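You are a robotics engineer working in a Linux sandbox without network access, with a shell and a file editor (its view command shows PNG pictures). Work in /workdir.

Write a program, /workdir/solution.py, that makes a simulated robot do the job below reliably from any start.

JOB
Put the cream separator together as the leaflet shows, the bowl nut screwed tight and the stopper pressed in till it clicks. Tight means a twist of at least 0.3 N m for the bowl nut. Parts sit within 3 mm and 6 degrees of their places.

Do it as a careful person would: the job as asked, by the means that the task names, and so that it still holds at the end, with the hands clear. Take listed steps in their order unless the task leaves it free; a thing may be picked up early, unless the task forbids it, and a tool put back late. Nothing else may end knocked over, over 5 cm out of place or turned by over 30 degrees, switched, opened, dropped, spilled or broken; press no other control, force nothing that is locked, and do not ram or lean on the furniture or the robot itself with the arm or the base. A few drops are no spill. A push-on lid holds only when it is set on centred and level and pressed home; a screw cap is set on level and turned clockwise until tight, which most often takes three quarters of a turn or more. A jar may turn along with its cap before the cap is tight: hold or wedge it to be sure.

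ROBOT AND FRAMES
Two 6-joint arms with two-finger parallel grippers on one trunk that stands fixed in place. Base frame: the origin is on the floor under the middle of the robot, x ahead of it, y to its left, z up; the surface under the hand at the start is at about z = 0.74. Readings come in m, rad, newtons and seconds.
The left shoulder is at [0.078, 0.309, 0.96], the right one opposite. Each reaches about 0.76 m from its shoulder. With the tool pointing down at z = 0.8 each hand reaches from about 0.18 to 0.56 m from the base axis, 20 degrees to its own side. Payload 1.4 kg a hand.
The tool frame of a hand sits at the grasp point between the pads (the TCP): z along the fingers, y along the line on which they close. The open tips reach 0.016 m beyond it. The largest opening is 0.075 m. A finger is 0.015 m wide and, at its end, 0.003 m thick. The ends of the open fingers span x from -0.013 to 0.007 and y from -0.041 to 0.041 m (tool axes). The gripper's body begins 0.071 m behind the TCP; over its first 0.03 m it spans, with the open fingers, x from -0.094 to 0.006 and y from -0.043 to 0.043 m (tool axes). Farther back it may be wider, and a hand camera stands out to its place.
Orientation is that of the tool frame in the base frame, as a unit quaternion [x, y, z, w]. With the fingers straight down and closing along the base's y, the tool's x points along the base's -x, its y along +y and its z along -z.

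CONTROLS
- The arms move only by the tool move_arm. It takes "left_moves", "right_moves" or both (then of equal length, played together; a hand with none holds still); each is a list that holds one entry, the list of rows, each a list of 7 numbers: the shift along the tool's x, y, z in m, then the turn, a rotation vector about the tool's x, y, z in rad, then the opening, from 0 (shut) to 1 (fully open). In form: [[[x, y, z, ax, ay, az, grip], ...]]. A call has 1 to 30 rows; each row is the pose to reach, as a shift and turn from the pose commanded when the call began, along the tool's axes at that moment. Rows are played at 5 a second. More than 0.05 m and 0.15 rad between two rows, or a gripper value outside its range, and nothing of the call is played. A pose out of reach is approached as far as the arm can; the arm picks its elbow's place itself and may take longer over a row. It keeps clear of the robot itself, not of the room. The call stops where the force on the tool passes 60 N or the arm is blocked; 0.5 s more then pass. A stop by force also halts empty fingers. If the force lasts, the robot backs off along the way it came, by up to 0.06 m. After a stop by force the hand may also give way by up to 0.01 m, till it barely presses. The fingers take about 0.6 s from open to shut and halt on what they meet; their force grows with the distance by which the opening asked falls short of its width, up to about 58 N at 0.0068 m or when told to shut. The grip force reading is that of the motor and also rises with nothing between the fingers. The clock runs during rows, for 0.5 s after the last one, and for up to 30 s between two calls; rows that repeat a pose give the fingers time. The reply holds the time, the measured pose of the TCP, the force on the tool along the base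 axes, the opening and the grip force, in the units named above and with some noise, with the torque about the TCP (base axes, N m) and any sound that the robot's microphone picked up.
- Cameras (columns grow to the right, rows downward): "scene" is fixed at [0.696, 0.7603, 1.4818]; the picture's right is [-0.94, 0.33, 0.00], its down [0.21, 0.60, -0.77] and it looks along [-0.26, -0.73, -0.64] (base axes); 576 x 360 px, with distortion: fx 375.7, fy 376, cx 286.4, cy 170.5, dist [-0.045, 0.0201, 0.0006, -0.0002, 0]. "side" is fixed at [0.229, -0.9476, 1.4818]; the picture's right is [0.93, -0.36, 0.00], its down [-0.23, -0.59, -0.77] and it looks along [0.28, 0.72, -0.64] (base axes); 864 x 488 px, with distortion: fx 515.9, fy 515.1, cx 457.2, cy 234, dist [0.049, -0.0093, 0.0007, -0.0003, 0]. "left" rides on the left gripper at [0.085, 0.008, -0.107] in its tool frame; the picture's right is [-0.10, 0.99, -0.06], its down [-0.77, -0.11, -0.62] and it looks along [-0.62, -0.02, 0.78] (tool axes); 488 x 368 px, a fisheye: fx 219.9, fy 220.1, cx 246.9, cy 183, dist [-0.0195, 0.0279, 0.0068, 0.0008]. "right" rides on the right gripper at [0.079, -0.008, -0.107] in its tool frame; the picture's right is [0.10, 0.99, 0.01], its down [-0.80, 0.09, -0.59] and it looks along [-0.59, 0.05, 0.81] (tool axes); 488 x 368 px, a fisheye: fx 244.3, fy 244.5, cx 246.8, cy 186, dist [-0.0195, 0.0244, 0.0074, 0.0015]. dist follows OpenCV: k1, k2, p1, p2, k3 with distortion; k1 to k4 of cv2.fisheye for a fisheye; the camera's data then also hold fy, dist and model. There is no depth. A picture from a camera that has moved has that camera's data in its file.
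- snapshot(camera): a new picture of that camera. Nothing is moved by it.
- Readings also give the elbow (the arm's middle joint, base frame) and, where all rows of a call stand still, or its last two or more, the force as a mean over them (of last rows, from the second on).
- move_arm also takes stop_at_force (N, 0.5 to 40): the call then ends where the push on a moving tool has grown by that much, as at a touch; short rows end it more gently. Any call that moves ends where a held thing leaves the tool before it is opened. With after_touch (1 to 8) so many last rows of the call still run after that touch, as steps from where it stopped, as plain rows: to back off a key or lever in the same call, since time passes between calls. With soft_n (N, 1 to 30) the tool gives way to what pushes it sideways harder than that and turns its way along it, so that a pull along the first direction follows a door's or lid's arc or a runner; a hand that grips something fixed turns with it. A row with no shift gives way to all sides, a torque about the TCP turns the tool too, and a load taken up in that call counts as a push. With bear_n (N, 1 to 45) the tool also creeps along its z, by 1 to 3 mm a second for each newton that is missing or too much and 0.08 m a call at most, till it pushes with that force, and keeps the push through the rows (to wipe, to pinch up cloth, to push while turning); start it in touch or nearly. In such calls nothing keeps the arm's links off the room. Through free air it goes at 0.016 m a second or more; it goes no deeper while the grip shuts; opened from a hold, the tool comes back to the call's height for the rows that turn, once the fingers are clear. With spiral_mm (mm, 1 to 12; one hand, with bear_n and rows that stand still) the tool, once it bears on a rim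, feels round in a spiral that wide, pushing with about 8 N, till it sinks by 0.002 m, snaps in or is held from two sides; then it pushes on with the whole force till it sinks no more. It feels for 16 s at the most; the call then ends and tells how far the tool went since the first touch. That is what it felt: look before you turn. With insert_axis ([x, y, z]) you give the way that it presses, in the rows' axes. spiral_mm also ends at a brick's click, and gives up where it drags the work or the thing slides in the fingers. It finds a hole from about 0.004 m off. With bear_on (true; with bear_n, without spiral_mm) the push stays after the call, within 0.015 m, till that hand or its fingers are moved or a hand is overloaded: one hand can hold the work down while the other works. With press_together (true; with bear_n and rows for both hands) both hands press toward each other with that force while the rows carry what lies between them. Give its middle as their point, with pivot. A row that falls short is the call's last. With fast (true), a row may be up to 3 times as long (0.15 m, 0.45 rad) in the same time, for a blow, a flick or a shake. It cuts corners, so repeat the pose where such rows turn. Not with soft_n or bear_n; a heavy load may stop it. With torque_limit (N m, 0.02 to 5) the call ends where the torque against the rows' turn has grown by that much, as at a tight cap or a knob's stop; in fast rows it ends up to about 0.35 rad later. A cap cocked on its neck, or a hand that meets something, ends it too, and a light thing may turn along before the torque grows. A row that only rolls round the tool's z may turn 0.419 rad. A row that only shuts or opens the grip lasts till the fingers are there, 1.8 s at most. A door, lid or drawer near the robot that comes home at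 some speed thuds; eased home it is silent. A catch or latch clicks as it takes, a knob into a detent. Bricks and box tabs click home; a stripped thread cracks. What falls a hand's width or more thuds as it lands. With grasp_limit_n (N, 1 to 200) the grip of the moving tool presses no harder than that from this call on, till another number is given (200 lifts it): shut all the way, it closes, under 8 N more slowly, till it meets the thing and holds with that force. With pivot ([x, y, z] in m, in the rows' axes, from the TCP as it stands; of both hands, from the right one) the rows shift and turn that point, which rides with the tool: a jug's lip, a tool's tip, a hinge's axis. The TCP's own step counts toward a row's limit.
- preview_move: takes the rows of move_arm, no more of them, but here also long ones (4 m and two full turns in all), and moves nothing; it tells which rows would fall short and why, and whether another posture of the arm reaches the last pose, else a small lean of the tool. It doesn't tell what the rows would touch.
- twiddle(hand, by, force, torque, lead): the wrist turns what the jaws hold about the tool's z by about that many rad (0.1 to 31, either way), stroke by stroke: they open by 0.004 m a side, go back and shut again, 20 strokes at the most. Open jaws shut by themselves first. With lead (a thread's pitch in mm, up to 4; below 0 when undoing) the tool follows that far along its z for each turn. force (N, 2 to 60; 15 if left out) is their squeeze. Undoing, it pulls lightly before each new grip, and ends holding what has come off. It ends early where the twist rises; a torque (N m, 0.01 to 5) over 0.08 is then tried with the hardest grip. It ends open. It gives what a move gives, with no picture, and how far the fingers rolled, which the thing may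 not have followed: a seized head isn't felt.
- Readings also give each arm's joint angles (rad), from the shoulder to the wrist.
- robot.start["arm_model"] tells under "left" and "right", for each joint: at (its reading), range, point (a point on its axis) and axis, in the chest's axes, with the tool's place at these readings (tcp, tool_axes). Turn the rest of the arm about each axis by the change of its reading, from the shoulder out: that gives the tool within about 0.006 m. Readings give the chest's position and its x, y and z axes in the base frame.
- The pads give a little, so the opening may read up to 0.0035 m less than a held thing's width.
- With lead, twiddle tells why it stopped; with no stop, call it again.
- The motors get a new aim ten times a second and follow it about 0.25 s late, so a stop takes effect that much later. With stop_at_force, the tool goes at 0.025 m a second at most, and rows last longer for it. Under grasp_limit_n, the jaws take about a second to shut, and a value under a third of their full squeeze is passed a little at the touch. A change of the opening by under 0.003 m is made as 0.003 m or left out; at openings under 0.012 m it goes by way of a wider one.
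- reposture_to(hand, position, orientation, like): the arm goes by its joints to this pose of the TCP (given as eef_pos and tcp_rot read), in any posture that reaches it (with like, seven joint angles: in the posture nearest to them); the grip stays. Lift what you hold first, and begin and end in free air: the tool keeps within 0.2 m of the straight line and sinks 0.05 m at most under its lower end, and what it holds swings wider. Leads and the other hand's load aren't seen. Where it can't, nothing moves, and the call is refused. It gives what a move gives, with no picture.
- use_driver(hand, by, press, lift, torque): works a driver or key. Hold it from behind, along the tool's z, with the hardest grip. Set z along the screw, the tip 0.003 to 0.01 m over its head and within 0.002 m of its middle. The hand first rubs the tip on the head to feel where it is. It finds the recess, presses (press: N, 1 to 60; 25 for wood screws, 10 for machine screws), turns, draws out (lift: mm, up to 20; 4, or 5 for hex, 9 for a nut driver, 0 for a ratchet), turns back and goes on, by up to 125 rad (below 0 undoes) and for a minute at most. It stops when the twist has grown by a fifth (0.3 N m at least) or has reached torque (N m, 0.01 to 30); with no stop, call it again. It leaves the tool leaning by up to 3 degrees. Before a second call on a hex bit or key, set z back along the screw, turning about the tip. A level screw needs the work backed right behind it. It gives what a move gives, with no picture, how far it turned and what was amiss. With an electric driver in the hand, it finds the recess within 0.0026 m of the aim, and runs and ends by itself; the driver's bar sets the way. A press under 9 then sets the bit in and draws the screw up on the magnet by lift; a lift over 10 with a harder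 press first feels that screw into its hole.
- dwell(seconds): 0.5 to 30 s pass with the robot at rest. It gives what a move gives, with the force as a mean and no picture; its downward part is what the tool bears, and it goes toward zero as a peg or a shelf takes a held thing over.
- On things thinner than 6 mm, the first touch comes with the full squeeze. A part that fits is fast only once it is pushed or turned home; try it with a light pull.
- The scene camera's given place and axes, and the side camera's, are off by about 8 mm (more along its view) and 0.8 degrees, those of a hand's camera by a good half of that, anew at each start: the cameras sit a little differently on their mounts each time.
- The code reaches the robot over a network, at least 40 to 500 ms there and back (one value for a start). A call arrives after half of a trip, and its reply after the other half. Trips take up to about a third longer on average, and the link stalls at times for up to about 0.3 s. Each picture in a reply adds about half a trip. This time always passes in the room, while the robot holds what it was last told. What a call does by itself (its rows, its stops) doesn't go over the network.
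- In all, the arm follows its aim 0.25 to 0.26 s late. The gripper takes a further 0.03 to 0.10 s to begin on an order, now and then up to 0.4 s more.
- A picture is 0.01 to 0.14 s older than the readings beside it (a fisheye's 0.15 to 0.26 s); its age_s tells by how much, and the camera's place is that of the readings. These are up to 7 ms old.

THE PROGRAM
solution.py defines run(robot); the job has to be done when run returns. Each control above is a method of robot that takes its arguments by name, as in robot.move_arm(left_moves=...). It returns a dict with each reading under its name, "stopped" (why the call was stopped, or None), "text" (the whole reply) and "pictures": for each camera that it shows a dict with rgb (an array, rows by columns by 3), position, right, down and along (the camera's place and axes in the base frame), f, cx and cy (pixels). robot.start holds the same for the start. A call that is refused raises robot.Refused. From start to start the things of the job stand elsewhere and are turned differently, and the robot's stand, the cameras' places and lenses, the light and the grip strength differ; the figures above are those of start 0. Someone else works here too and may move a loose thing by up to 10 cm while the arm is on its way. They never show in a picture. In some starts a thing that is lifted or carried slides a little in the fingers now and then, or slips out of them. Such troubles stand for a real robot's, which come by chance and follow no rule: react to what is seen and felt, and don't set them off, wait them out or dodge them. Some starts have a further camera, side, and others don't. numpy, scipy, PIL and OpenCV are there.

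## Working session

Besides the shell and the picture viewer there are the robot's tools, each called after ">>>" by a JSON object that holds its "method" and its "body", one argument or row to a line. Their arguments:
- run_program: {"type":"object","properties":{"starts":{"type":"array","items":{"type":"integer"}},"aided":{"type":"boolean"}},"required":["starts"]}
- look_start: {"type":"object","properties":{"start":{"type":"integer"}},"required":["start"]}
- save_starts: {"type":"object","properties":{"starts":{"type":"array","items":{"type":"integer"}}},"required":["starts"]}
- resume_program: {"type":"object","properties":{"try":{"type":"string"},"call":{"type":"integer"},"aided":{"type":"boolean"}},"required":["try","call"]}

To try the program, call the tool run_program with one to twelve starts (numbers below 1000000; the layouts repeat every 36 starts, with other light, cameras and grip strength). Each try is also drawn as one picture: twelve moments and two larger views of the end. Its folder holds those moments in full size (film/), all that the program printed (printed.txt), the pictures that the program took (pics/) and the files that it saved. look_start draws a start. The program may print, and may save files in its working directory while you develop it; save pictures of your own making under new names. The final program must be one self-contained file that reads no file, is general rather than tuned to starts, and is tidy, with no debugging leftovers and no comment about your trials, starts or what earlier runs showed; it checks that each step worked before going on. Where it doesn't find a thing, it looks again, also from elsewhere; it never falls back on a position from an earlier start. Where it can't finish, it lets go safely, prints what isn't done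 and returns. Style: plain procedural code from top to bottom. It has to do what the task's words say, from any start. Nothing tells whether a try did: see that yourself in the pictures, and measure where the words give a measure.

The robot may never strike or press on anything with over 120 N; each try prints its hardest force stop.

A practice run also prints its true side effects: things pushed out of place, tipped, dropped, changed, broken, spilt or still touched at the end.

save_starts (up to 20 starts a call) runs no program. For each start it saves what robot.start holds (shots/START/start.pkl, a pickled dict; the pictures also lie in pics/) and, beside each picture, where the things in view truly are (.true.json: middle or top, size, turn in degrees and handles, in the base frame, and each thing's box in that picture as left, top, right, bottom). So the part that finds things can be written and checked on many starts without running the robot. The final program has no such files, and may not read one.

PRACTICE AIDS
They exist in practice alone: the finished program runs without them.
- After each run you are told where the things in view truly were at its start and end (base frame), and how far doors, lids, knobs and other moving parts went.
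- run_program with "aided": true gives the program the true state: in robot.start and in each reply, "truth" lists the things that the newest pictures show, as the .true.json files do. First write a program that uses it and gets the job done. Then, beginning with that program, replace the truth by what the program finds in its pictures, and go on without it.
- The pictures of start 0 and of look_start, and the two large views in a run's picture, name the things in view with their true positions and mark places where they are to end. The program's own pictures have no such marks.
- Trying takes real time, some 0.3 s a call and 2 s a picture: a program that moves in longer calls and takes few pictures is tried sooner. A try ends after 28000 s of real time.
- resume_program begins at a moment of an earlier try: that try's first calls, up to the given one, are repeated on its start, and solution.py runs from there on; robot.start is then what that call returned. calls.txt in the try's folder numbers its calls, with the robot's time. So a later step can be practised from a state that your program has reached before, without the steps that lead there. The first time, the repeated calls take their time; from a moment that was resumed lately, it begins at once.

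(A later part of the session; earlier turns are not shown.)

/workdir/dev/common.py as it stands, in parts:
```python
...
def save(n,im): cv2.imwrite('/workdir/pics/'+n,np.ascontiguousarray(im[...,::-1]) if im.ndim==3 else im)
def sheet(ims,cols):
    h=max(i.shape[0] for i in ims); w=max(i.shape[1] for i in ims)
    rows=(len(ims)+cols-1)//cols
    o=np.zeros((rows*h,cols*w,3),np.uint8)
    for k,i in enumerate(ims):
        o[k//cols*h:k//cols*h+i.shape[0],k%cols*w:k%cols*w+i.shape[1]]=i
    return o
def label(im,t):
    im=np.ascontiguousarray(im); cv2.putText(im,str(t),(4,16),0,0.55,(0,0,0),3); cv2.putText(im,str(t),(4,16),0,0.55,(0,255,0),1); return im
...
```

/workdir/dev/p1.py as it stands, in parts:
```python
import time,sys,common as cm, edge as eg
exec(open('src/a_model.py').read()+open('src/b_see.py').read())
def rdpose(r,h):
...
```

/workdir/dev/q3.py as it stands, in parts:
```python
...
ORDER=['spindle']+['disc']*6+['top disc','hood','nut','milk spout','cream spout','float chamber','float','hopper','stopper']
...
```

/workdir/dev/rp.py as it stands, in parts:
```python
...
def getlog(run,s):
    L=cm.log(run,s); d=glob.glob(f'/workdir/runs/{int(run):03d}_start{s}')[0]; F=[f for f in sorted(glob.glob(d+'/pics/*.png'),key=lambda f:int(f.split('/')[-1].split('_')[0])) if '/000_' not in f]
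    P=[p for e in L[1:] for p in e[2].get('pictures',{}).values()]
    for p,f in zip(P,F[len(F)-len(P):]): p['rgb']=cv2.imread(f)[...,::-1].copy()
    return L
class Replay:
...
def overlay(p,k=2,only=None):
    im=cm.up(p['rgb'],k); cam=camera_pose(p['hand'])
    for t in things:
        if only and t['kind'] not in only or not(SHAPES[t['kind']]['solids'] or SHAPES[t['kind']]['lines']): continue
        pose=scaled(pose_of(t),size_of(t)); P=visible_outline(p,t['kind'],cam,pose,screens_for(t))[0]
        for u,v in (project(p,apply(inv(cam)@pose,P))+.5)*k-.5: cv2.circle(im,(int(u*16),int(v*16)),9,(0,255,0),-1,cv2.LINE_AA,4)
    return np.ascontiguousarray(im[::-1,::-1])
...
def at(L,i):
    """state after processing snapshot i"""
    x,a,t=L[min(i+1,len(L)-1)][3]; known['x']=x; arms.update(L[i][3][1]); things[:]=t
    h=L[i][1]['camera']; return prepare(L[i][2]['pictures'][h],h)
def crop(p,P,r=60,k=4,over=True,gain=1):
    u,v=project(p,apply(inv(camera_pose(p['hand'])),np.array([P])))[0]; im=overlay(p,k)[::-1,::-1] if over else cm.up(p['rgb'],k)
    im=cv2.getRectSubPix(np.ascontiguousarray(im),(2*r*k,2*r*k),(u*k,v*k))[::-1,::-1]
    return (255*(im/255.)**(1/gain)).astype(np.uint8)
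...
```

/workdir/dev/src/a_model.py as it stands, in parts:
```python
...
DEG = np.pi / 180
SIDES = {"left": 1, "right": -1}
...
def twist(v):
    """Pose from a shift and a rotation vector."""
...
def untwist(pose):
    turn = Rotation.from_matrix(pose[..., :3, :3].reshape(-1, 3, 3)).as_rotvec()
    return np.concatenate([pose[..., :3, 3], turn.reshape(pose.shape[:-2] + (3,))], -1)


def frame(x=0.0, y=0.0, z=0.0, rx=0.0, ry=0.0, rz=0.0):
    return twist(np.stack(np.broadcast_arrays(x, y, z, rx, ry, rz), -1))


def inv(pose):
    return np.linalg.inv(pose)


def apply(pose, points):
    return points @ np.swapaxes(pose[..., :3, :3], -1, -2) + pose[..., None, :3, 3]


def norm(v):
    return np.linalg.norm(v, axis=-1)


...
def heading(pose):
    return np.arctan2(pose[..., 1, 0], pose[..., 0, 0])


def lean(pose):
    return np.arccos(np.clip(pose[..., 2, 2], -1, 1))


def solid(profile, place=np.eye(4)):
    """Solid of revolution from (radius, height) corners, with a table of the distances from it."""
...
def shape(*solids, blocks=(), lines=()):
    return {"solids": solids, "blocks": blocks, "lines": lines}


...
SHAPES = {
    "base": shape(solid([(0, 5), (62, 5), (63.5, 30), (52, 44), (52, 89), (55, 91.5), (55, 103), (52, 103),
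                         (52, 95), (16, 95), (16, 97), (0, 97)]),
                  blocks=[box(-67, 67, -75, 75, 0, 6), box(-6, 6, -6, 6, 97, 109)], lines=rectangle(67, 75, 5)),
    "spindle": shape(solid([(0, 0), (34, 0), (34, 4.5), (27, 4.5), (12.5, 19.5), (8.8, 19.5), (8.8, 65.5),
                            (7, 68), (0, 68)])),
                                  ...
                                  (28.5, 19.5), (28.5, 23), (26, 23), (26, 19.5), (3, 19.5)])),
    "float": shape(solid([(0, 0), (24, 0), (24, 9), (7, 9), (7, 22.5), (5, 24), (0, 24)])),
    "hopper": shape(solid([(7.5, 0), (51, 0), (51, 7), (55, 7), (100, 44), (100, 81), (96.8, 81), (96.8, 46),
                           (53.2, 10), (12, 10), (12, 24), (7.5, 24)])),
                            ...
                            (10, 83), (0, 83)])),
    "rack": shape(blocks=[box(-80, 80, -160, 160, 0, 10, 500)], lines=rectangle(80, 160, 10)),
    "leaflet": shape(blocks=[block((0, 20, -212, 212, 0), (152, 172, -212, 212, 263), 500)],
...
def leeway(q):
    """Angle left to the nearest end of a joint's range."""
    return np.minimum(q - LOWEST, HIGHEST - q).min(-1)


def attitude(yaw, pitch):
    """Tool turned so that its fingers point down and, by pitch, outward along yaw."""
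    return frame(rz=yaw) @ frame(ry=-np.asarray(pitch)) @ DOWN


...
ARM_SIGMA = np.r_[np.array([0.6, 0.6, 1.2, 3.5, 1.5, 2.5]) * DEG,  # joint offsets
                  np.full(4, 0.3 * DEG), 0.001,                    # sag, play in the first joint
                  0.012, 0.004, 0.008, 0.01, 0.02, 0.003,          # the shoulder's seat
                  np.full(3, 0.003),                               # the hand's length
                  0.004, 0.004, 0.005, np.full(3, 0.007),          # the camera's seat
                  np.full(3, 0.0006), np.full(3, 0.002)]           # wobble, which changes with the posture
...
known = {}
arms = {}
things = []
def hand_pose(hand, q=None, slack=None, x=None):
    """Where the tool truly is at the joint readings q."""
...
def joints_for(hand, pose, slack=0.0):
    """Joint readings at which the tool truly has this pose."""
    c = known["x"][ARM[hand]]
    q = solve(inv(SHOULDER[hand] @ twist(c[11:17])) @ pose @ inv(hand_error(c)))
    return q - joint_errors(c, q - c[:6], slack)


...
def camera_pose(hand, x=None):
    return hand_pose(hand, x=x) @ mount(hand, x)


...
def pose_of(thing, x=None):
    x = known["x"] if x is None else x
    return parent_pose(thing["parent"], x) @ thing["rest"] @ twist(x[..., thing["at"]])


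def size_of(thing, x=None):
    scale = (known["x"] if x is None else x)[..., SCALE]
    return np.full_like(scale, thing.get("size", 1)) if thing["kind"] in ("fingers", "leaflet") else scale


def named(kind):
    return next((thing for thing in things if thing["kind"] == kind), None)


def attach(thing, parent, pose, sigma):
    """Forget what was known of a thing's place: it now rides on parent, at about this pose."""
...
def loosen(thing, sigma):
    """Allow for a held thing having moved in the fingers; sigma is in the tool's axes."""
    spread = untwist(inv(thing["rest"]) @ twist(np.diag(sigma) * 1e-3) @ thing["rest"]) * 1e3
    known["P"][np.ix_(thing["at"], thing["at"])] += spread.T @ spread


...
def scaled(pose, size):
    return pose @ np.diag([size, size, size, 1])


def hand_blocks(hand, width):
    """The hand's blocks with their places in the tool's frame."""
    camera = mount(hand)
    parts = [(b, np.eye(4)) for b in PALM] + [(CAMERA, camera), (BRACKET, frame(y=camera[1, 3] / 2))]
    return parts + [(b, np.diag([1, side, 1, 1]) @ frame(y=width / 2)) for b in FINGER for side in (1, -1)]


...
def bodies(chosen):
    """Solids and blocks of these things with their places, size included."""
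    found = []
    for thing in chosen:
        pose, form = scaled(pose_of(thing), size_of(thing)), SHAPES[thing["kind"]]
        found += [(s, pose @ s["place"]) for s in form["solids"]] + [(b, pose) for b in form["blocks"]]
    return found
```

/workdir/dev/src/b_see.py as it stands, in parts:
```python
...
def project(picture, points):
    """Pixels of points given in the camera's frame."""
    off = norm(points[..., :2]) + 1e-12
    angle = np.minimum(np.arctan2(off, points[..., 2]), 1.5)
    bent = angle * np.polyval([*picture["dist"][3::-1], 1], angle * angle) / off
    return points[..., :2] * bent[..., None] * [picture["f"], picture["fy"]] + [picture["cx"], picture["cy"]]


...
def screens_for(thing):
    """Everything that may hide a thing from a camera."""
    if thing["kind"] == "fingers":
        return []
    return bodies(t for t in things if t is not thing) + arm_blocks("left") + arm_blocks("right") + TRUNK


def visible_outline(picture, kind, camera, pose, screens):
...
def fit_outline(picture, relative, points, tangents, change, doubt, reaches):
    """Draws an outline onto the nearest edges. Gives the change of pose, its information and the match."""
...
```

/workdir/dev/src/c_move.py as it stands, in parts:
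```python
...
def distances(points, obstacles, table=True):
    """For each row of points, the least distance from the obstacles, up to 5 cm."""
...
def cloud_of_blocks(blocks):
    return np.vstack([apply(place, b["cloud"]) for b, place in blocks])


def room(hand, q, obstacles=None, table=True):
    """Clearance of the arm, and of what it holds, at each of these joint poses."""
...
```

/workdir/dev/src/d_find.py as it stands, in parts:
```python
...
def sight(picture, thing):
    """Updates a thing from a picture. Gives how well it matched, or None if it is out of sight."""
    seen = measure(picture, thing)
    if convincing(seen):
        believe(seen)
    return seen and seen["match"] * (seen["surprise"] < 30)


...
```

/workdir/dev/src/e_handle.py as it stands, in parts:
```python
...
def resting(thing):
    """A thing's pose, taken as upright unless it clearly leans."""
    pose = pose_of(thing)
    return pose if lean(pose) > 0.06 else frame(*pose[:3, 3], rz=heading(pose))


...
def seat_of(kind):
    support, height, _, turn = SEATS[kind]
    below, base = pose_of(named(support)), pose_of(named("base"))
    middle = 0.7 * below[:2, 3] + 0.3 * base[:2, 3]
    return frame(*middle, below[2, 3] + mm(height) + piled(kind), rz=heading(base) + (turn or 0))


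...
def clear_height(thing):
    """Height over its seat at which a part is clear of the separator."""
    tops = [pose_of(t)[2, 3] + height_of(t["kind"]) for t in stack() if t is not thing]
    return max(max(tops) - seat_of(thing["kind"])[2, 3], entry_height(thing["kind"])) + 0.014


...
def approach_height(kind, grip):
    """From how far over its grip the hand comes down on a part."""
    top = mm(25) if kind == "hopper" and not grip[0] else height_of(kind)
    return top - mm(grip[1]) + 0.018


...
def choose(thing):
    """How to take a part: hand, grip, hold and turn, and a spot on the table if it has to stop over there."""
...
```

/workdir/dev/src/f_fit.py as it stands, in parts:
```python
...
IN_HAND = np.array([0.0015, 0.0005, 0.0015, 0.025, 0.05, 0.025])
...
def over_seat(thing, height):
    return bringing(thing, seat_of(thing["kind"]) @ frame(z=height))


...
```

```bash
cd /workdir/dev; cat >> rp.py <<'E'
def state(L,i):
    x,a,t=L[i][3]; known['x']=x; arms.update(a); things[:]=t
def truth_at(L,i,name):
    while L[i][0]!='snapshot': i-=1
    return [(t['centre'],t['foot_top_z'],t['tilt']) for t in L[i][2].get('truth',[]) if name in t['name']]
E
cat > w1.py <<'E'
exec(open('rp.py').read())
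L=getlog(18,24); ims=[]
for i in (438,442,510,514):
    print(i,truth_at(L,i,'nut')); p=at(L,i); print(pose_of(named('nut'))[:3,3],arms['right']['width'],known['x'][1]); ims.append(cm.label(overlay(p,2)[100:600,200:800],i))
cm.save('a.png',cm.sheet(ims,2))
E
python w1.py
```

```text
438 [([0.301, 0.024, 0.745], [0.739, 0.751], 0)]
[0.2988 0.0264 0.7384] 0.0539 0.7386113833777157
442 [([0.301, 0.024, 0.745], [0.739, 0.751], 0)]
[0.2988 0.0264 0.7384] 0.0539 0.7385707910701368
510 [([0.305, 0.044, 0.745], [0.739, 0.751], 0)]
[0.3039 0.0463 0.7384] 0.0539 0.7385468421859966
514 [([0.305, 0.044, 0.745], [0.739, 0.751], 0)]
[0.3032 0.0465 0.7381] 0.0539 0.738408966390746
```

View /workdir/pics/a.png

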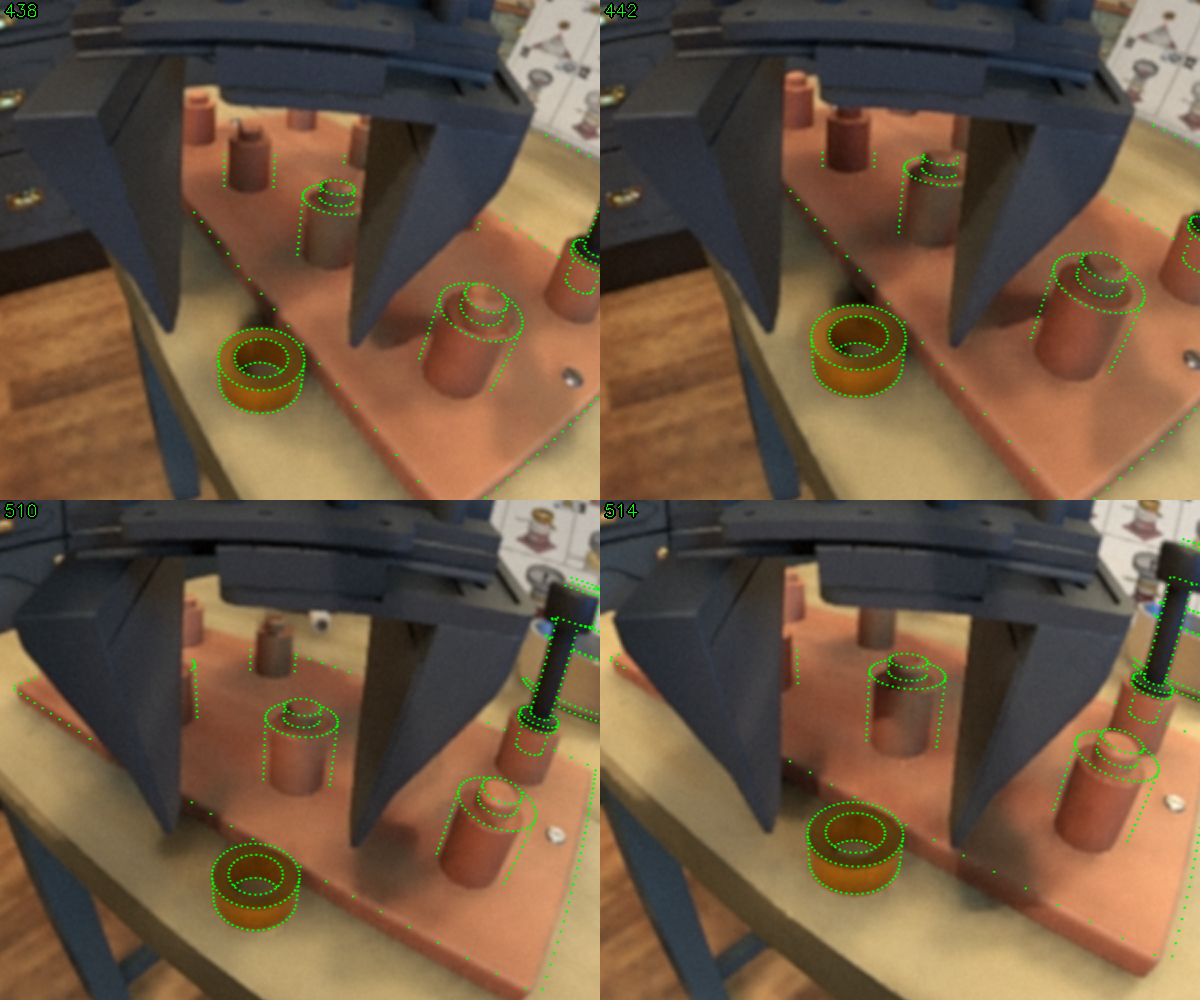

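```bash
cd /workdir/dev; cat > w1.py <<'E'
exec(open('rp.py').read())
np.set_printoptions(precision=3)
L=cm.log(18,101); state(L,299); nut=named('nut'); P=pose_of(nut)[:3,3]; print(P,pose_of(named('base'))[:3,3],heading(pose_of(named('base')))/DEG,pose_of(named('leaflet'))[:3,3])
yaw,pitch,bank=np.meshgrid(np.arange(-180,180,7.5),np.arange(0,81,2.5),np.arange(-60,61,5),indexing='ij'); A=np.c_[yaw.ravel(),pitch.ravel(),bank.ravel()]
for h in SIDES:
    y,p,b=(A*DEG).T
    T=frame(*P)@frame(z=.002+.0065*np.cos(p)+.008*np.sin(p))@frame(rz=y)@frame(rx=b)@attitude(0,p)@frame(.001,0,-.0095)
    q=joints_for(h,T); lw=leeway(q); ok=lw>0
    bl=hand_blocks(h,.045); obs=bodies(t for t in things if t is not nut)
    c=np.minimum(distances(apply(T[ok],cloud_of_blocks(bl[:4])),obs),distances(apply(T[ok],cloud_of_blocks(bl[4:])),obs,table=False))
    m=np.minimum(c/.014,lw[ok]/.15)
    for bb in range(-60,61,10):
        s=A[ok][:,2]==bb
        if s.any(): k=np.flatnonzero(s)[m[s].argmax()]; print(h,A[ok][k],'clear %.0f lee %.2f'%(c[k]*1e3,lw[ok][k]),(q[ok][k]/DEG).round())
print([ (j['range']) for j in L[0][2]['arm_model']['left']['joints']] if 'joints' in L[0][2]['arm_model']['left'] else L[0][2]['arm_model']['left'].keys())
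L=cm.log(18,104); state(L,616); t=named('stopper'); print(joints_for('left',over_seat(t,clear_height(t)))/DEG,joints_for('left',over_seat(t,0.02))/DEG,arms['left']['q']/DEG)
E
python w1.py; grep -A14 "choose stopper" ../runs/018_start104/out.txt | cut -c1-160
```

```text
[ 0.648 -0.033  0.733] [ 0.522 -0.057  0.733] -0.0748776512986986 [0.742 0.198 0.733]
left [ 15.   17.5 -60. ] clear -6 lee 0.22 [-19.  87.  41.  -3. -31.  59.]
left [ -7.5  35.  -50. ] clear -3 lee 0.10 [-20.  87.  34.   6. -29.  42.]
left [-22.5  47.5 -40. ] clear -2 lee 0.22 [-21.  83.  41.   2. -27.  28.]
left [-22.5  45.  -30. ] clear -1 lee 0.04 [-23.  85.  31.  15. -20.  20.]
left [-30.   47.5 -20. ] clear 1 lee 0.00 [-24.  86.  29.  18. -18.   9.]
left [-37.5  50.  -10. ] clear -1 lee 0.10 [-25.  83.  35.  15. -16.  -3.]
left [-45.  55.   0.] clear -5 lee 0.36 [-26.  77.  49.   1. -15. -13.]
left [-52.5  47.5  10. ] clear -5 lee 0.11 [-28.  82.  35.  17. -12. -26.]
left [-75.  45.  20.] clear -7 lee 0.07 [-26.  83.  32.  21. -22. -50.]
left [-90.   52.5  30. ] clear -14 lee 0.30 [-23.  80.  46.   7. -38. -67.]
left [-105.    52.5   40. ] clear -5 lee 0.17 [-21.  84.  39.  13. -49. -86.]
left [-127.5   37.5   50. ] clear -3 lee 0.01 [ -20.   88.   29.   25.  -50. -109.]
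left [-135.   30.   60.] clear -8 lee 0.09 [ -20.   82.   50.    2.  -50. -111.]
right [112.5  60.  -60. ] clear -21 lee 0.13 [ 11.  82.  55.  -5.  72. 109.]
right [112.5  62.5 -50. ] clear -12 lee 0.02 [ 11.  90.  30.  28.  73. 115.]
right [ 60.   17.5 -40. ] clear -19 lee 0.04 [ 33.  83.  31.  27. -22.  44.]
right [ 52.5  27.5 -30. ] clear -15 lee 0.19 [ 30.  78.  40.  23. -11.  37.]
right [ 90.   47.5 -20. ] clear -6 lee 0.27 [17. 76. 44. 22. 42. 72.]
right [ 82.5  52.5 -10. ] clear 2 lee 0.12 [16. 81. 35. 27. 46. 60.]
right [67.5 50.   0. ] clear 2 lee 0.14 [17. 80. 37. 24. 39. 41.]
right [60. 55. 10.] clear -3 lee 0.26 [15. 78. 44. 13. 43. 26.]
right [30. 40. 20.] clear -4 lee 0.12 [18. 80. 36. 24. 26. -0.]
right [37.5 45.  30. ] clear 3 lee 0.03 [15. 85. 31. 23. 39. -1.]
right [37.5 47.5 40. ] clear 2 lee 0.03 [13. 87. 31. 17. 47. -9.]
right [30. 45. 50.] clear -6 lee 0.15 [ 11.  86.  37.   7.  50. -22.]
right [15.  32.5 60. ] clear -10 lee 0.07 [ 11.  90.  33.   6.  53. -36.]
dict_keys(['at', 'range', 'point', 'axis', 'slides', 'tcp', 'tool_axes'])
606 choose stopper 0.258 left 0 40 -60 False
609   look left [('cream s', 0.65), ('milk sp', 0.58), ('float c', 0.46)]
609 pick stopper left 0.38342751390421476 [-5.1 -3.9 -0.1  8.3  0.9 -1. ]
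613   look left [('cream s', 0.63), ('milk sp', 0.64), ('float c', 0.61)]
613  down 0.3727495817981515 [ 0.6  1.  -1.   0.5 -5.2  7.9]
614  shut 0.0211 0.0219
617   look left [('cream s', 0.62), ('milk sp', 0.66), ('float c', 0.55), ('stopper', 0.45)]
617  hold 0.4467691571380358 [ -0.7  -0.3   2.2  25.2 -92.9 -21. ] 0.0211 T(361 110 786 yaw -84 tilt 1)
617 TROUBLE a pose is out of reach
619 TROUBLE a pose is out of reach
620 TROUBLE a pose is out of reach
621 TROUBLE a pose is out of reach
622 TROUBLE a pose is out of reach
623 TROUBLE a pose is out of reach
624 TROUBLE a pose is out of reachTraceback (most recent call last):
  File "/workdir/dev/w1.py", line 16, in <module>
    L=cm.log(18,104); state(L,616); t=named('stopper'); print(joints_for('left',over_seat(t,clear_height(t)))/DEG,joints_for('left',over_seat(t,0.02))/DEG,arms['left']['q']/DEG)
                                                                                            ~~~~~~~~~~~~^^^
  File "<string>", line 1201, in clear_height
  File "<string>", line 1191, in seat_of
  File "<string>", line 1184, in piled
KeyError: 'done'
```

```bash
cd /workdir/dev; python - <<'E'
s=open('rp.py').read()
s=s.replace("known['x']=x; arms.update(a); things[:]=t\n","known['x']=x; arms.update(a); things[:]=t\n    n=[ORDER.index(u['kind']) for u in t if u['home']]; known['done']=ORDER[:max(n)+1] if n else []; known['robot']=Replay(L); known['shunned']=[]\n    known['area']=cv2.convexHull(np.float32([c['centre'][:2] for c in L[0][2]['truth']]+[pose_of(named('leaflet'))[:2,3]])) if 'truth' in L[0][2] else None\n")
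open('rp.py','w').write(s)
E
cat > w1.py <<'E'
exec(open('rp.py').read())
np.set_printoptions(precision=3)
L=cm.log(18,104); print(L[0][2]['arm_model']['left']['range']); state(L,618); t=named('stopper'); print(joints_for('left',over_seat(t,clear_height(t)))/DEG,joints_for('left',over_seat(t,0.02))/DEG,arms['left']['q']/DEG, joints_for('left',seat_of('stopper')@frame(z=clear_height(t),rz=t['spin'])@t['hold'])/DEG)
L=cm.log(18,103); state(L,818); t=named('stopper'); h,g,hold,sp,_=choose(t); q=joints_for(h,frame(z=approach_height('stopper',g))@resting(t)@hold); print(q/DEG,room(h,q[None]),pose_of(t)[:3,3],seat_of('stopper')[:3,3])
E
python w1.py; cat q3.py
```

```text
[[-2.58309, 3.01942], [-1.53589, 2.05949], [0.0, 0.0], [0.03491, 3.05433], [-1.53589, 1.53589], [0.03491, 3.10669], [-2.05949, 2.05949]]
[-41.564  48.104  13.878  80.742  -0.449   0.636] [-41.668  32.852  56.249  53.66   -0.39    0.722] [-43.148   7.871 127.896  19.046  30.111  51.861] [-40.996  32.75   44.567  60.06   -2.111   1.265]
exec(open('rp.py').read())
O=[]
def say(*a): O.append(a)
ORDER=['spindle']+['disc']*6+['top disc','hood','nut','milk spout','cream spout','float chamber','float','hopper','stopper']
def setup(s):
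    R=types.SimpleNamespace(start=cm.load(s)); begin(R); tr=cm.truth(s); T,k=eg.things(tr); D=dict(T); yaw=(tr[-1]['yaw']+90)*DEG; z=D['hopper'][2]
    known['x'][:2]=k,z; S=frame(*D['stopper'][:2],z,rz=yaw)
    add_thing('base','table',S@frame(.075*k,-.145*k),STANDING); add_thing('rack','table',S@frame(-.0415*k,.1195*k),STANDING); add_thing('leaflet','table',S@frame(.275*k,.03),STANDING)
    for (n,c),t in zip(T,tr): add_thing(KN.get(n,n),'table',frame(*c,rz=t['yaw']*DEG),STANDING)
if __name__=='__main__':
  for s in map(int,sys.argv[1:]):
    setup(s); o=[]
    for kind in ORDER:
        T=[t for t in things if t['kind']==kind and t['parent']=='table']
        if not T: o.append(kind+'?'); add_thing(kind,'base',seat_of(kind),STANDING); known['done'].append(kind); continue
        t=min(T,key=lambda t:pose_of(t)[0,3])
        try: choose(t)
        except Trouble: pass
        b=max(O[-1][2]); o.append('%s%s%d:%d%s%s'%(kind[0] if kind!='disc' else '',b[1].upper(),b[3],b[0]*100,'(%d)'%b[4] if 'spout' in kind and b[4] else '','w' if abs(b[2])>90 else ''))
        if kind in RACKED: add_thing("peg", "table", frame(*pose_of(t)[:2, 3], known["x"][TABLE]), STANDING)
        attach(t,'base',seat_of(kind),STANDING); known['done'].append(kind)
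    print(s,*o,flush=True)Traceback (most recent call last):
  File "/workdir/dev/w1.py", line 4, in <module>
    L=cm.log(18,103); state(L,818); t=named('stopper'); h,g,hold,sp,_=choose(t); q=joints_for(h,frame(z=approach_height('stopper',g))@resting(t)@hold); print(q/DEG,room(h,q[None]),pose_of(t)[:3,3],seat_of('stopper')[:3,3])
                      ~~~~~^^^^^^^
  File "<string>", line 45, in state
IndexError: list index out of range
```

```bash
cd /workdir/dev; cat > w1.py <<'E'
exec(open('rp.py').read())
ims=[]
for s,I in ((24,(911,914,919)),(104,(616,))):
  L=getlog(18,s)
  for i in I:
    p=at(L,i); P=pose_of(named('stopper'))@[0,0,.04,1]; ims+=[cm.label(crop(p,P[:3],75,4,False,1.6)[:,150:450],i),crop(p,P[:3],75,4,True,1.6)[:,150:450]]
cm.save('a.png',cm.sheet(ims,4))
E
python w1.py
```

```text
(no output)
```

View /workdir/pics/a.png

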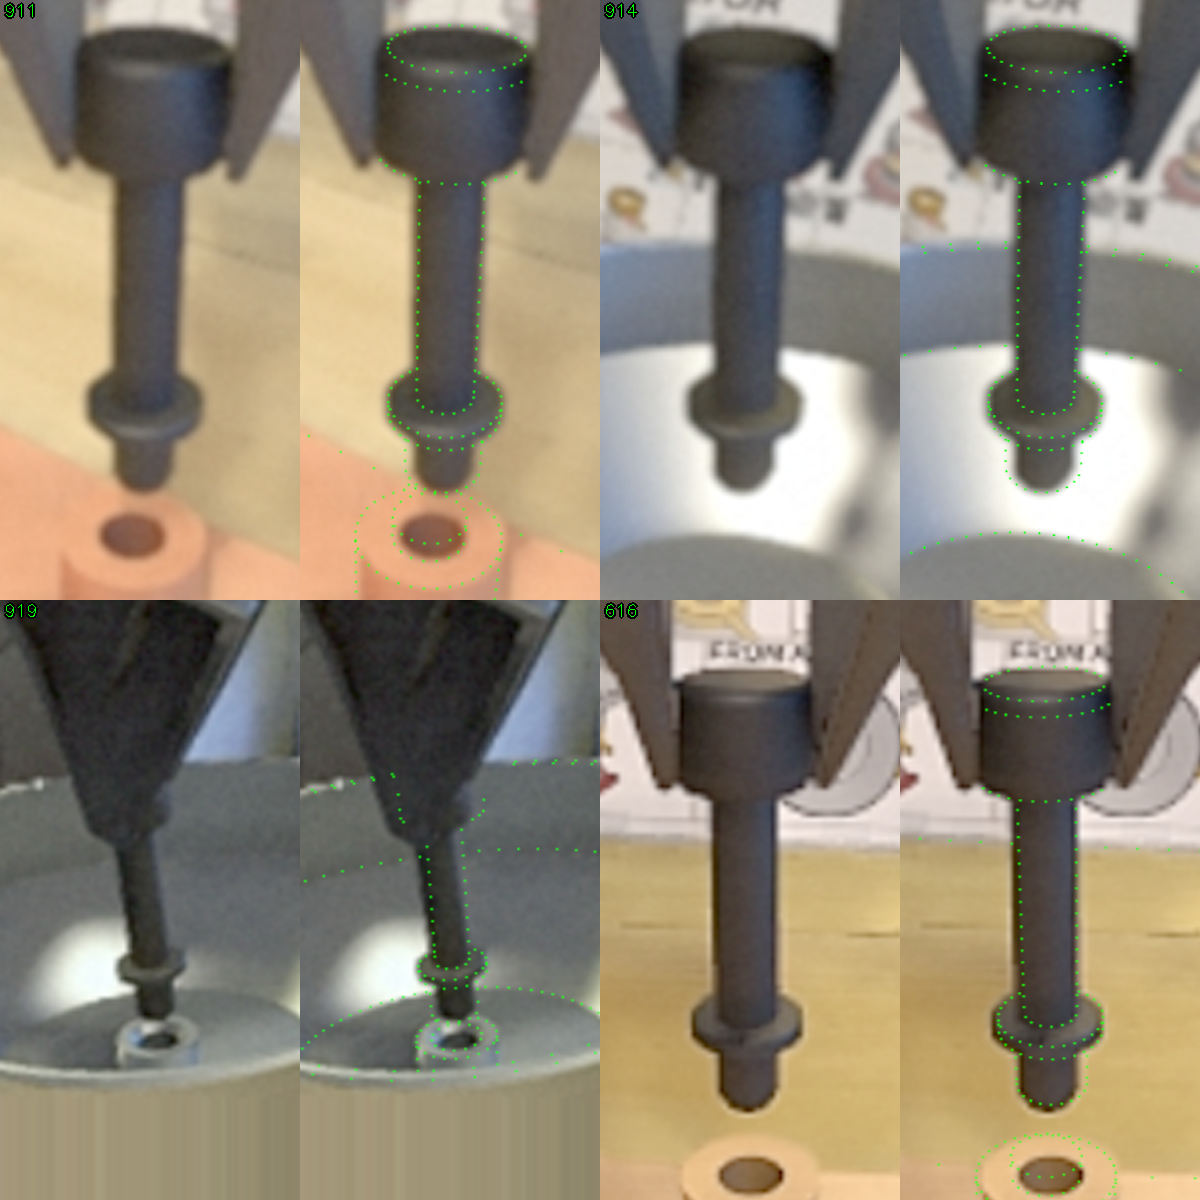

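```bash
cd /workdir/dev; cat > fitprof.py <<'E'
# fitprof.py kind : Gauss-Newton on profile parameters with per-picture pose free
exec(open('rp.py').read())
PAR={'stopper':(lambda a,b,c,d,e,f,g,h,i,j:[(0,0),(a,0),(a,b),(c,b),(c,d),(e,d),(e,f),(g,f),(g,h),(i,j),(0,j)],[5.6,14,10,17,5.5,67,11.8,81,10.5,83]),
 'float':(lambda a,b,c,d,e,f,g,h:[(0,0),(a,0),(a,b),(c,h),(d,e),(f,g),(0,g)],[24,9,7,7,22.5,5,24,9]),
 'hopper':(lambda a,b,c,d,e,f,g,h,i:[(a,0),(51,0),(51,7),(55,7),(100,i),(100,81),(g,81),(g,h),(e,f),(b,d),(b,c),(a,c)],[6.2,12,24,10,53.2,10,96.8,46,44])}
kind=sys.argv[1]; mk,p0=PAR[kind]; p0=np.array(p0,float); data=[]
for s in (24,100,103,104,105):
    L=getlog(18,s); n=[]
    for i,e in enumerate(L[:-1]):
        if e[0]=='snapshot' and i>60:
            state(L,i+1); arms.update(e[3][1]); t=named(kind)
            if t and (t['match'] or 0)>.28 and t['parent'] not in SIDES and norm(camera_pose(e[1]['camera'])[:3,3]-pose_of(t)[:3,3])<.23: n.append(i)
    for i in n[::max(1,len(n)//7)]:
        p=at(L,i); t=named(kind); P=pose_of(t); data.append((p,camera_pose(p['hand']),scaled(P,size_of(t)),screens_for(t)))
    del L
print(len(data))
doubt=np.diag(np.r_[.0012,.0012,.0012,.01,.01,.01,.003]**2); p=p0.copy()
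def score(p,ch,move=False):
    SHAPES[kind]=shape(solid(mk(*p))); m=[]
    for k,(pic,cam,pose,scr) in enumerate(data):
        P,T,_=visible_outline(pic,kind,cam,pose@twist(ch[k][:6]),scr)
        if len(P)<10: continue
        c,_,mm_=fit_outline(pic,inv(cam)@pose,P,T,ch[k],doubt,(2,1.3,1) if move else (1,)); m.append(mm_)
        if move: ch[k]=c
    return np.mean(m)
ch=[np.zeros(7) for _ in data]
for it,step in enumerate((.8,.5,.4,.3)):
    b=score(p,ch,True); print(round(b,4),p.round(2),flush=True)
    for k in range(len(p)):
        e=np.eye(len(p))[k]*step; lo,hi=score(p-e,ch),score(p+e,ch); b=score(p,ch); cv=lo+hi-2*b
        p+=e*(np.clip((lo-hi)/(2*cv),-1,1) if cv<0 else np.sign(hi-lo))
print(round(score(p,ch,True),4),p.round(2))
E
(time python fitprof.py stopper) > f1.txt 2>&1 & (time python fitprof.py float; python fitprof.py hopper) > f2.txt 2>&1; wait; cat f1.txt f2.txt
```

```text
37
0.4835 [ 5.6 14.  10.  17.   5.5 67.  11.8 81.  10.5 83. ]
0.5029 [ 4.8  14.12 10.13 17.22  5.52 66.26 11.64 81.12 10.24 82.96]
0.5107 [ 4.3  14.17 10.29 17.27  5.55 66.34 11.59 81.08 10.19 82.89]
0.515 [ 3.9  14.32 10.35 17.3   5.56 66.25 11.58 81.04 10.19 82.83]
0.5163 [ 3.6  14.3  10.37 17.22  5.56 66.16 11.59 80.96 10.16 82.79]

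real	0m31.856s
user	0m30.678s
sys	0m0.880s
24
0.5192 [24.   9.   7.   7.  22.5  5.  24.   9. ]
0.5844 [23.76  8.35  6.36  7.01 21.7   4.6  23.79  9.8 ]
0.6264 [23.79  7.85  5.86  7.   21.29  4.1  23.5  10.3 ]
0.644 [23.82  7.61  6.26  6.96 21.01  3.7  23.59 10.43]
0.6515 [23.85  7.43  6.56  6.9  20.85  3.4  23.65 10.52]

real	0m19.380s
user	0m18.123s
sys	0m0.785s
27
0.4877 [ 6.2 12.  24.  10.  53.2 10.  96.8 46.  44. ]
0.5295 [ 7.   11.89 24.8   9.96 52.96  9.78 96.83 45.2  43.25]
0.5434 [ 7.5  11.98 24.72  9.88 52.92  9.59 96.81 44.82 43.02]
0.5499 [ 7.9  12.   24.65  9.73 52.92  9.4  96.82 44.73 42.93]
0.5513 [ 8.04 11.99 24.58  9.61 52.94  9.31 96.83 44.67 42.88]
```

```bash
cd /workdir/dev; python - <<'E'
s=open('fitprof.py').read()
a=s.index('PAR='); b=s.index('kind=sys')
s=s[:a]+'''PAR={'stopper':(lambda a,b,c,d,e,f,g,h,i,j,k,l:[(0,0),(a,0),(k,l),(k,b),(c,b),(c,d),(e,d),(e,f),(g,f),(g,h),(i,j),(0,j)],[3.6,14.3,10.4,17.2,5.55,66.2,11.6,81,10.2,82.8,5.8,6]),
 'float':(lambda a,b,c,d,e,f,g,h,i,j:[(0,0),(a,0),(a,b),(i,j),(c,h),(d,e),(f,g),(0,g)],[23.9,7.4,6.6,6.9,20.8,3.4,23.6,10.5,21,9.5]),
 'hopper':(lambda a,b,c,d,e,f,g,h,i,j,k:[(j,0),(51,0),(51,7),(55,7),(100,i),(100,81),(g,81),(g,h),(e,f),(b,d),(b,c),(a,c),(j,k)],[8,12,24.6,9.6,53,9.3,96.8,44.7,42.9,6.2,22])}
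'''+s[b:]+'''
ims=[]
for (pic,cam,pose,scr),c in list(zip(data,ch))[::len(data)//8][:8]:
    pose=pose@twist(c[:6]); P=visible_outline(pic,kind,cam,pose,scr)[0]; k=4; im=(255*(cm.up(pic['rgb'],k)/255.)**.7).astype(np.uint8); o=im.copy()
    for u,v in (project(pic,apply(inv(cam)@pose,P))+.5)*k-.5: cv2.circle(o,(int(u*16),int(v*16)),9,(0,255,0),-1,cv2.LINE_AA,4)
    u,v=project(pic,apply(inv(cam)@pose,np.array([[0,0,.015]])))[0]
    ims+=[cv2.getRectSubPix(x,(300,240),(u*k,v*k))[::-1,::-1] for x in (im,o)]
cm.save(kind+'.png',cm.sheet(ims,4))
'''
s=s.replace("and t['parent'] not in SIDES","and (t['parent'] not in SIDES or kind=='stopper')")
s=s.replace("doubt=np.diag(np.r_[.0012,.0012,.0012,.01,.01,.01,.003]**2)","doubt=np.diag(np.r_[.002,.002,.0012,.03,.03,.01,.003]**2)")
open('fitprof.py','w').write(s)
E
(python fitprof.py stopper) > f1.txt 2>&1 & ( python fitprof.py float; python fitprof.py hopper) > f2.txt 2>&1; wait; cat f1.txt f2.txt
```

```text
39
0.4836 [ 3.6  14.3  10.4  17.2   5.55 66.2  11.6  81.   10.2  82.8   5.8   6.  ]
0.4974 [ 2.8  14.54 10.35 17.23  5.54 66.26 11.54 81.1   9.84 82.81  5.    6.8 ]
0.5029 [ 2.38 14.34 10.32 17.13  5.55 66.27 11.53 81.18  9.64 82.84  4.5   7.3 ]
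0.5073 [ 2.78 14.14 10.31 17.    5.56 66.29 11.53 81.19  9.44 82.94  4.1   7.36]
0.5112 [ 2.48 14.07 10.3  16.98  5.57 66.25 11.53 81.19  9.14 83.06  3.86  7.66]
24
0.5096 [23.9  7.4  6.6  6.9 20.8  3.4 23.6 10.5 21.   9.5]
0.5204 [23.86  7.32  6.59  6.84 20.81  3.34 23.63 10.52 21.29  8.85]
0.5477 [23.76  7.31  6.68  6.84 20.75  3.12 23.65 10.53 21.79  8.44]
0.5597 [23.7   7.27  6.69  6.82 20.7   3.07 23.64 10.51 22.19  8.48]
0.562 [23.73  7.29  6.71  6.85 20.67  3.14 23.6  10.5  22.36  8.52]
27
0.5468 [ 8.  12.  24.6  9.6 53.   9.3 96.8 44.7 42.9  6.2 22. ]
0.5495 [ 8.02 11.97 24.55  9.58 52.96  9.27 96.83 44.7  42.88  5.82 21.44]
0.55 [ 8.03 11.98 24.51  9.52 52.96  9.22 96.81 44.66 42.86  6.11 21.23]
0.5503 [ 8.03 11.97 24.48  9.48 52.96  9.2  96.81 44.63 42.87  6.18 21.16]
0.5502 [ 8.05 11.97 24.47  9.44 52.97  9.18 96.83 44.61 42.89  6.22 21.11]
```

View /workdir/pics/float.png

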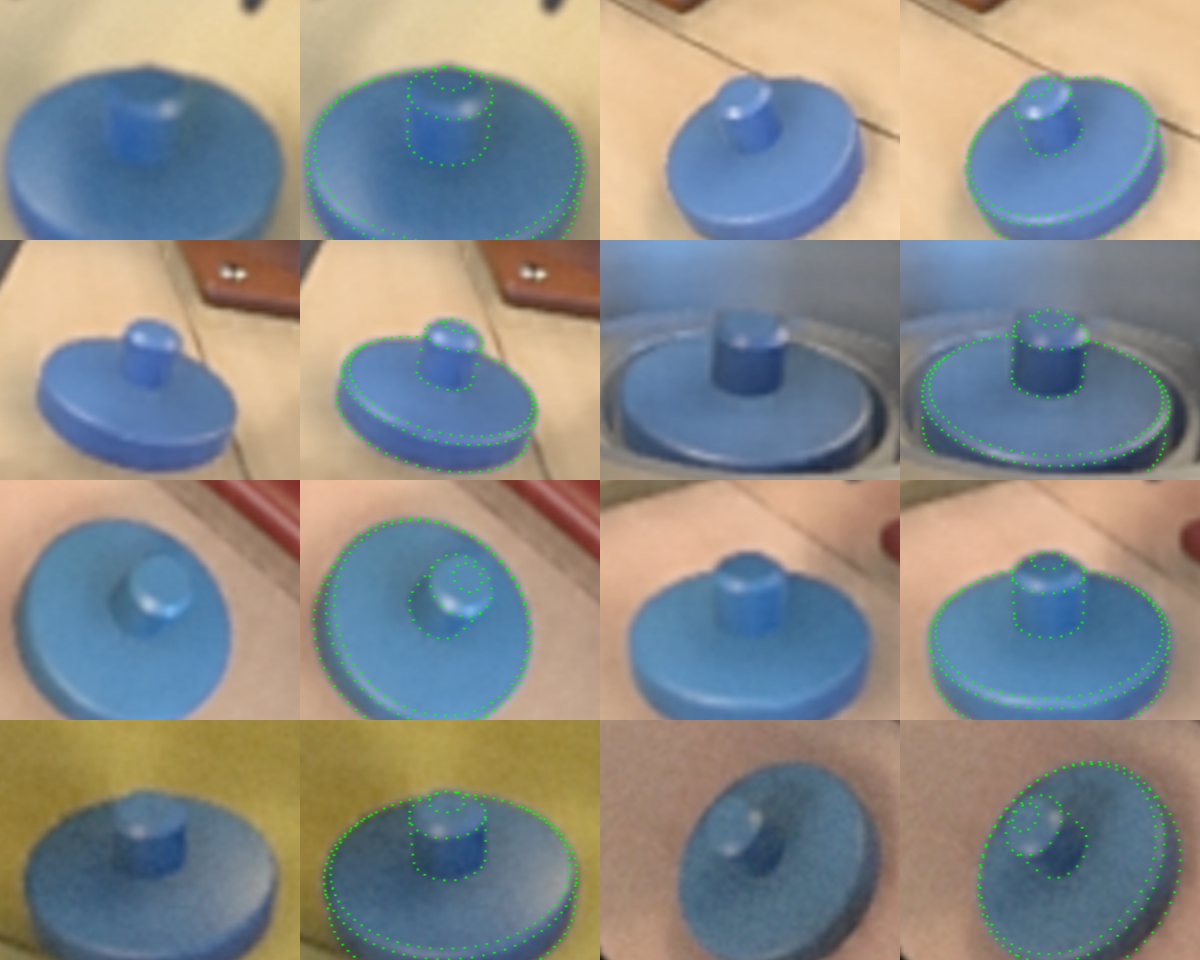

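```bash
cd /workdir/dev; python - <<'E'
s=open('src/a_model.py').read()
s=s.replace('solid([(0, 0), (24, 0), (24, 9), (7, 9), (7, 22.5), (5, 24), (0, 24)])','solid([(0, 0), (23.8, 0), (23.8, 7.5), (6.6, 10.5), (6.8, 21), (0, 23.5)])')
a=s.index('    "hopper": shape('); b=s.index('    "rack": shape')
s=s[:a]+'''    "hopper": shape(solid([(6.2, 0), (51, 0), (51, 7), (55, 7), (100, 43), (100, 81), (96.8, 81), (96.8, 44.7),
                           (53, 9.3), (12, 9.5), (12, 24.5), (8, 24.5), (6.2, 21.2)])),
    "stopper": shape(solid([(0, 0), (4.8, 0), (5.7, 14.3), (10.3, 14.3), (10.3, 17.1), (5.55, 17.1), (5.55, 66.3),
                            (11.6, 66.3), (11.6, 81), (10, 83), (0, 83)])),
'''+s[b:]
open('src/a_model.py','w').write(s)
E
cat > w1.py <<'E'
exec(open('rp.py').read())
ims=[]
for s,I in ((24,(911,914,919)),(104,(616,)),(105,(640,649))):
  L=getlog(18,s)
  for i in I:
    p=at(L,i); t=named('stopper'); h=t['parent']; attach(t,h,hand_pose(h)@inv(t['hold']),np.zeros(6)); loosen(t,IN_HAND*1.5); print(sight(p,t),untwist(inv(hand_pose(h))@pose_of(t)@t['hold'])*1e3, lean(pose_of(t))/DEG,truth_at(L,i,'stopper'))
    P=pose_of(t)@[0,0,.015,1]; ims+=[cm.label(crop(p,P[:3],25,6,False,1.6),i),crop(p,P[:3],25,6,True,1.6)]
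cm.save('a.png',cm.sheet(ims,4))
E
python w1.py
```

```text
Traceback (most recent call last):
  File "/workdir/dev/w1.py", line 6, in <module>
    p=at(L,i); t=named('stopper'); h=t['parent']; attach(t,h,hand_pose(h)@inv(t['hold']),np.zeros(6)); loosen(t,IN_HAND*1.5); print(sight(p,t),untwist(inv(hand_pose(h))@pose_of(t)@t['hold'])*1e3, lean(pose_of(t))/DEG,truth_at(L,i,'stopper'))
                                                  ~~~~~~^^^^^^^^^^^^^^^^^^^^^^^^^^^^^^^^^^^^^^^^^^^^^
  File "<string>", line 270, in attach
KeyError: 'P'
```

View /workdir/pics/a.png

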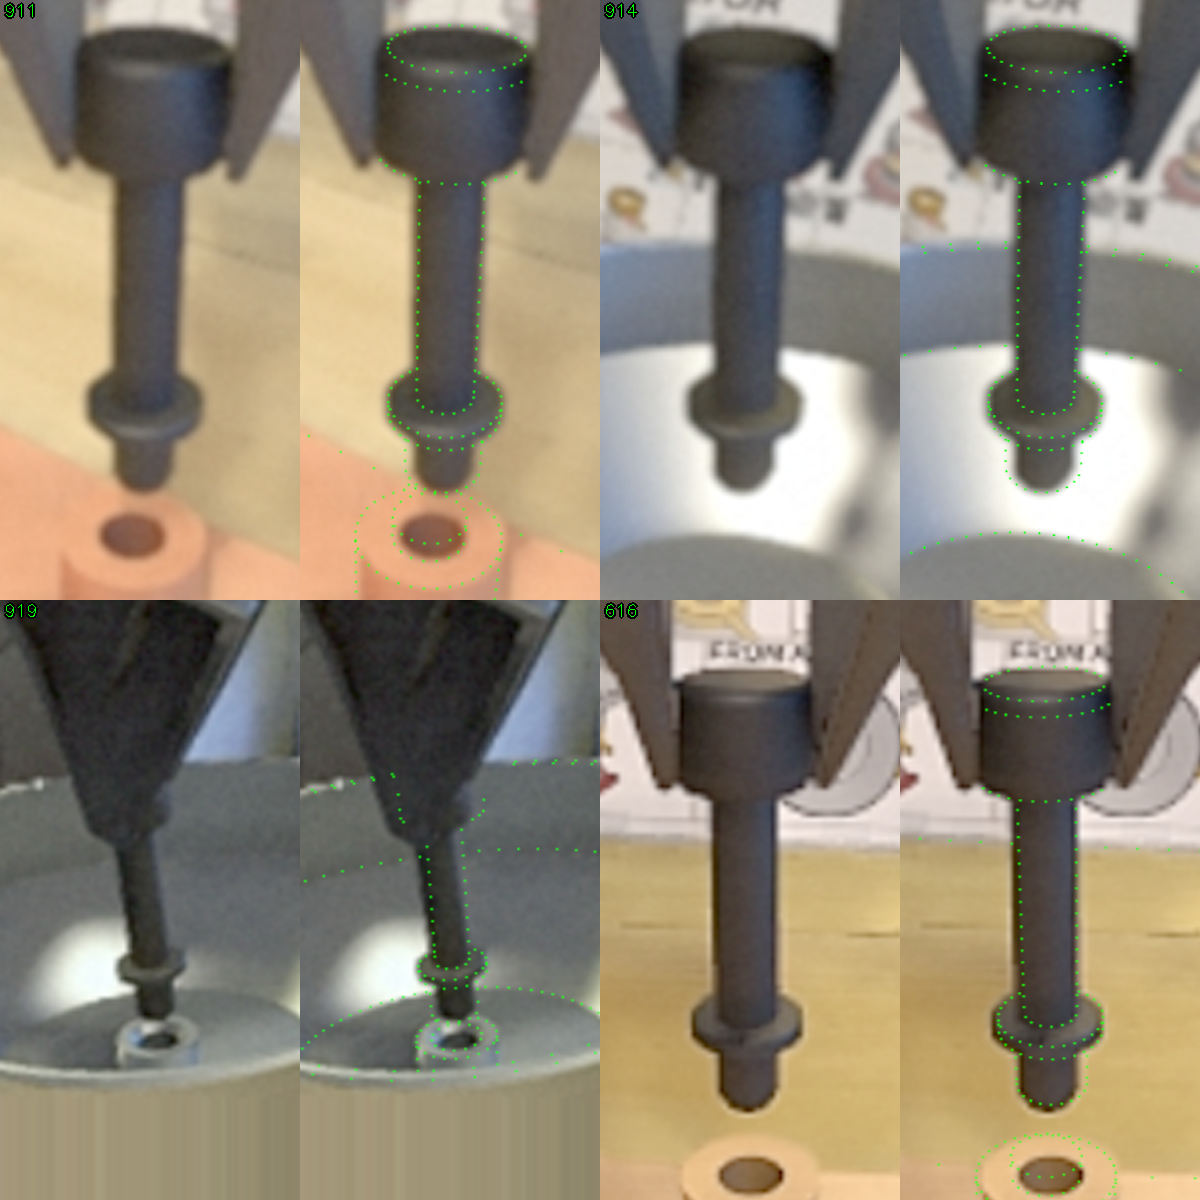

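```bash
cd /workdir/dev; cat >> rp.py <<'E'
def fakeP():
    a=ARM_SIGMA*np.r_[np.full(26,.02),np.ones(6)]; a[11:14]=.0015
    known['P']=np.diag(np.r_[.001,.0003,a,a,np.tile([.0004,.0004,.0003,.002,.002,.02],(len(known['x'])-66)//6)]**2)
E
sed -i 's/p=at(L,i); t=named/p=at(L,i); fakeP(); t=named/' w1.py; python w1.py
```

```text
0.5099611362077353 [ -2.6083   0.3103   1.3992  20.5591 -19.4948 -20.4635] 1.5583631419566188 [([0.436, -0.028, 0.837], [0.795, 0.879], 2)]
0.4761583457779799 [ -1.9874   0.1772   0.9339  18.0754 -28.6546 -16.1692] 2.1490948075619865 [([0.497, -0.193, 1.075], [1.032, 1.118], 4)]
0.4747554524005068 [-2.8765  0.0235  1.0358  2.7824  3.7326 -2.3665] 4.541985209277346 [([0.501, -0.185, 1.013], [0.97, 1.056], 4)]
0.5064053129548369 [ -2.5212   0.0893  -1.6864  13.1864 -14.3162 -13.0719] 1.0032154507735942 [([0.361, 0.11, 0.824], [0.786, 0.863], 1)]
0.4557182915889418 [ -0.5423  -0.1965   0.1874   1.5414 -29.5525   3.2013] 1.6699982370753372 [([0.356, 0.154, 0.828], [0.788, 0.868], 0)]
0.4682188565452982 [ -0.5768   0.1441  -0.1712 -17.3953  -4.952   11.357 ] 2.4984990893898686 [([0.454, 0.005, 0.989], [0.948, 1.029], 2)]
```

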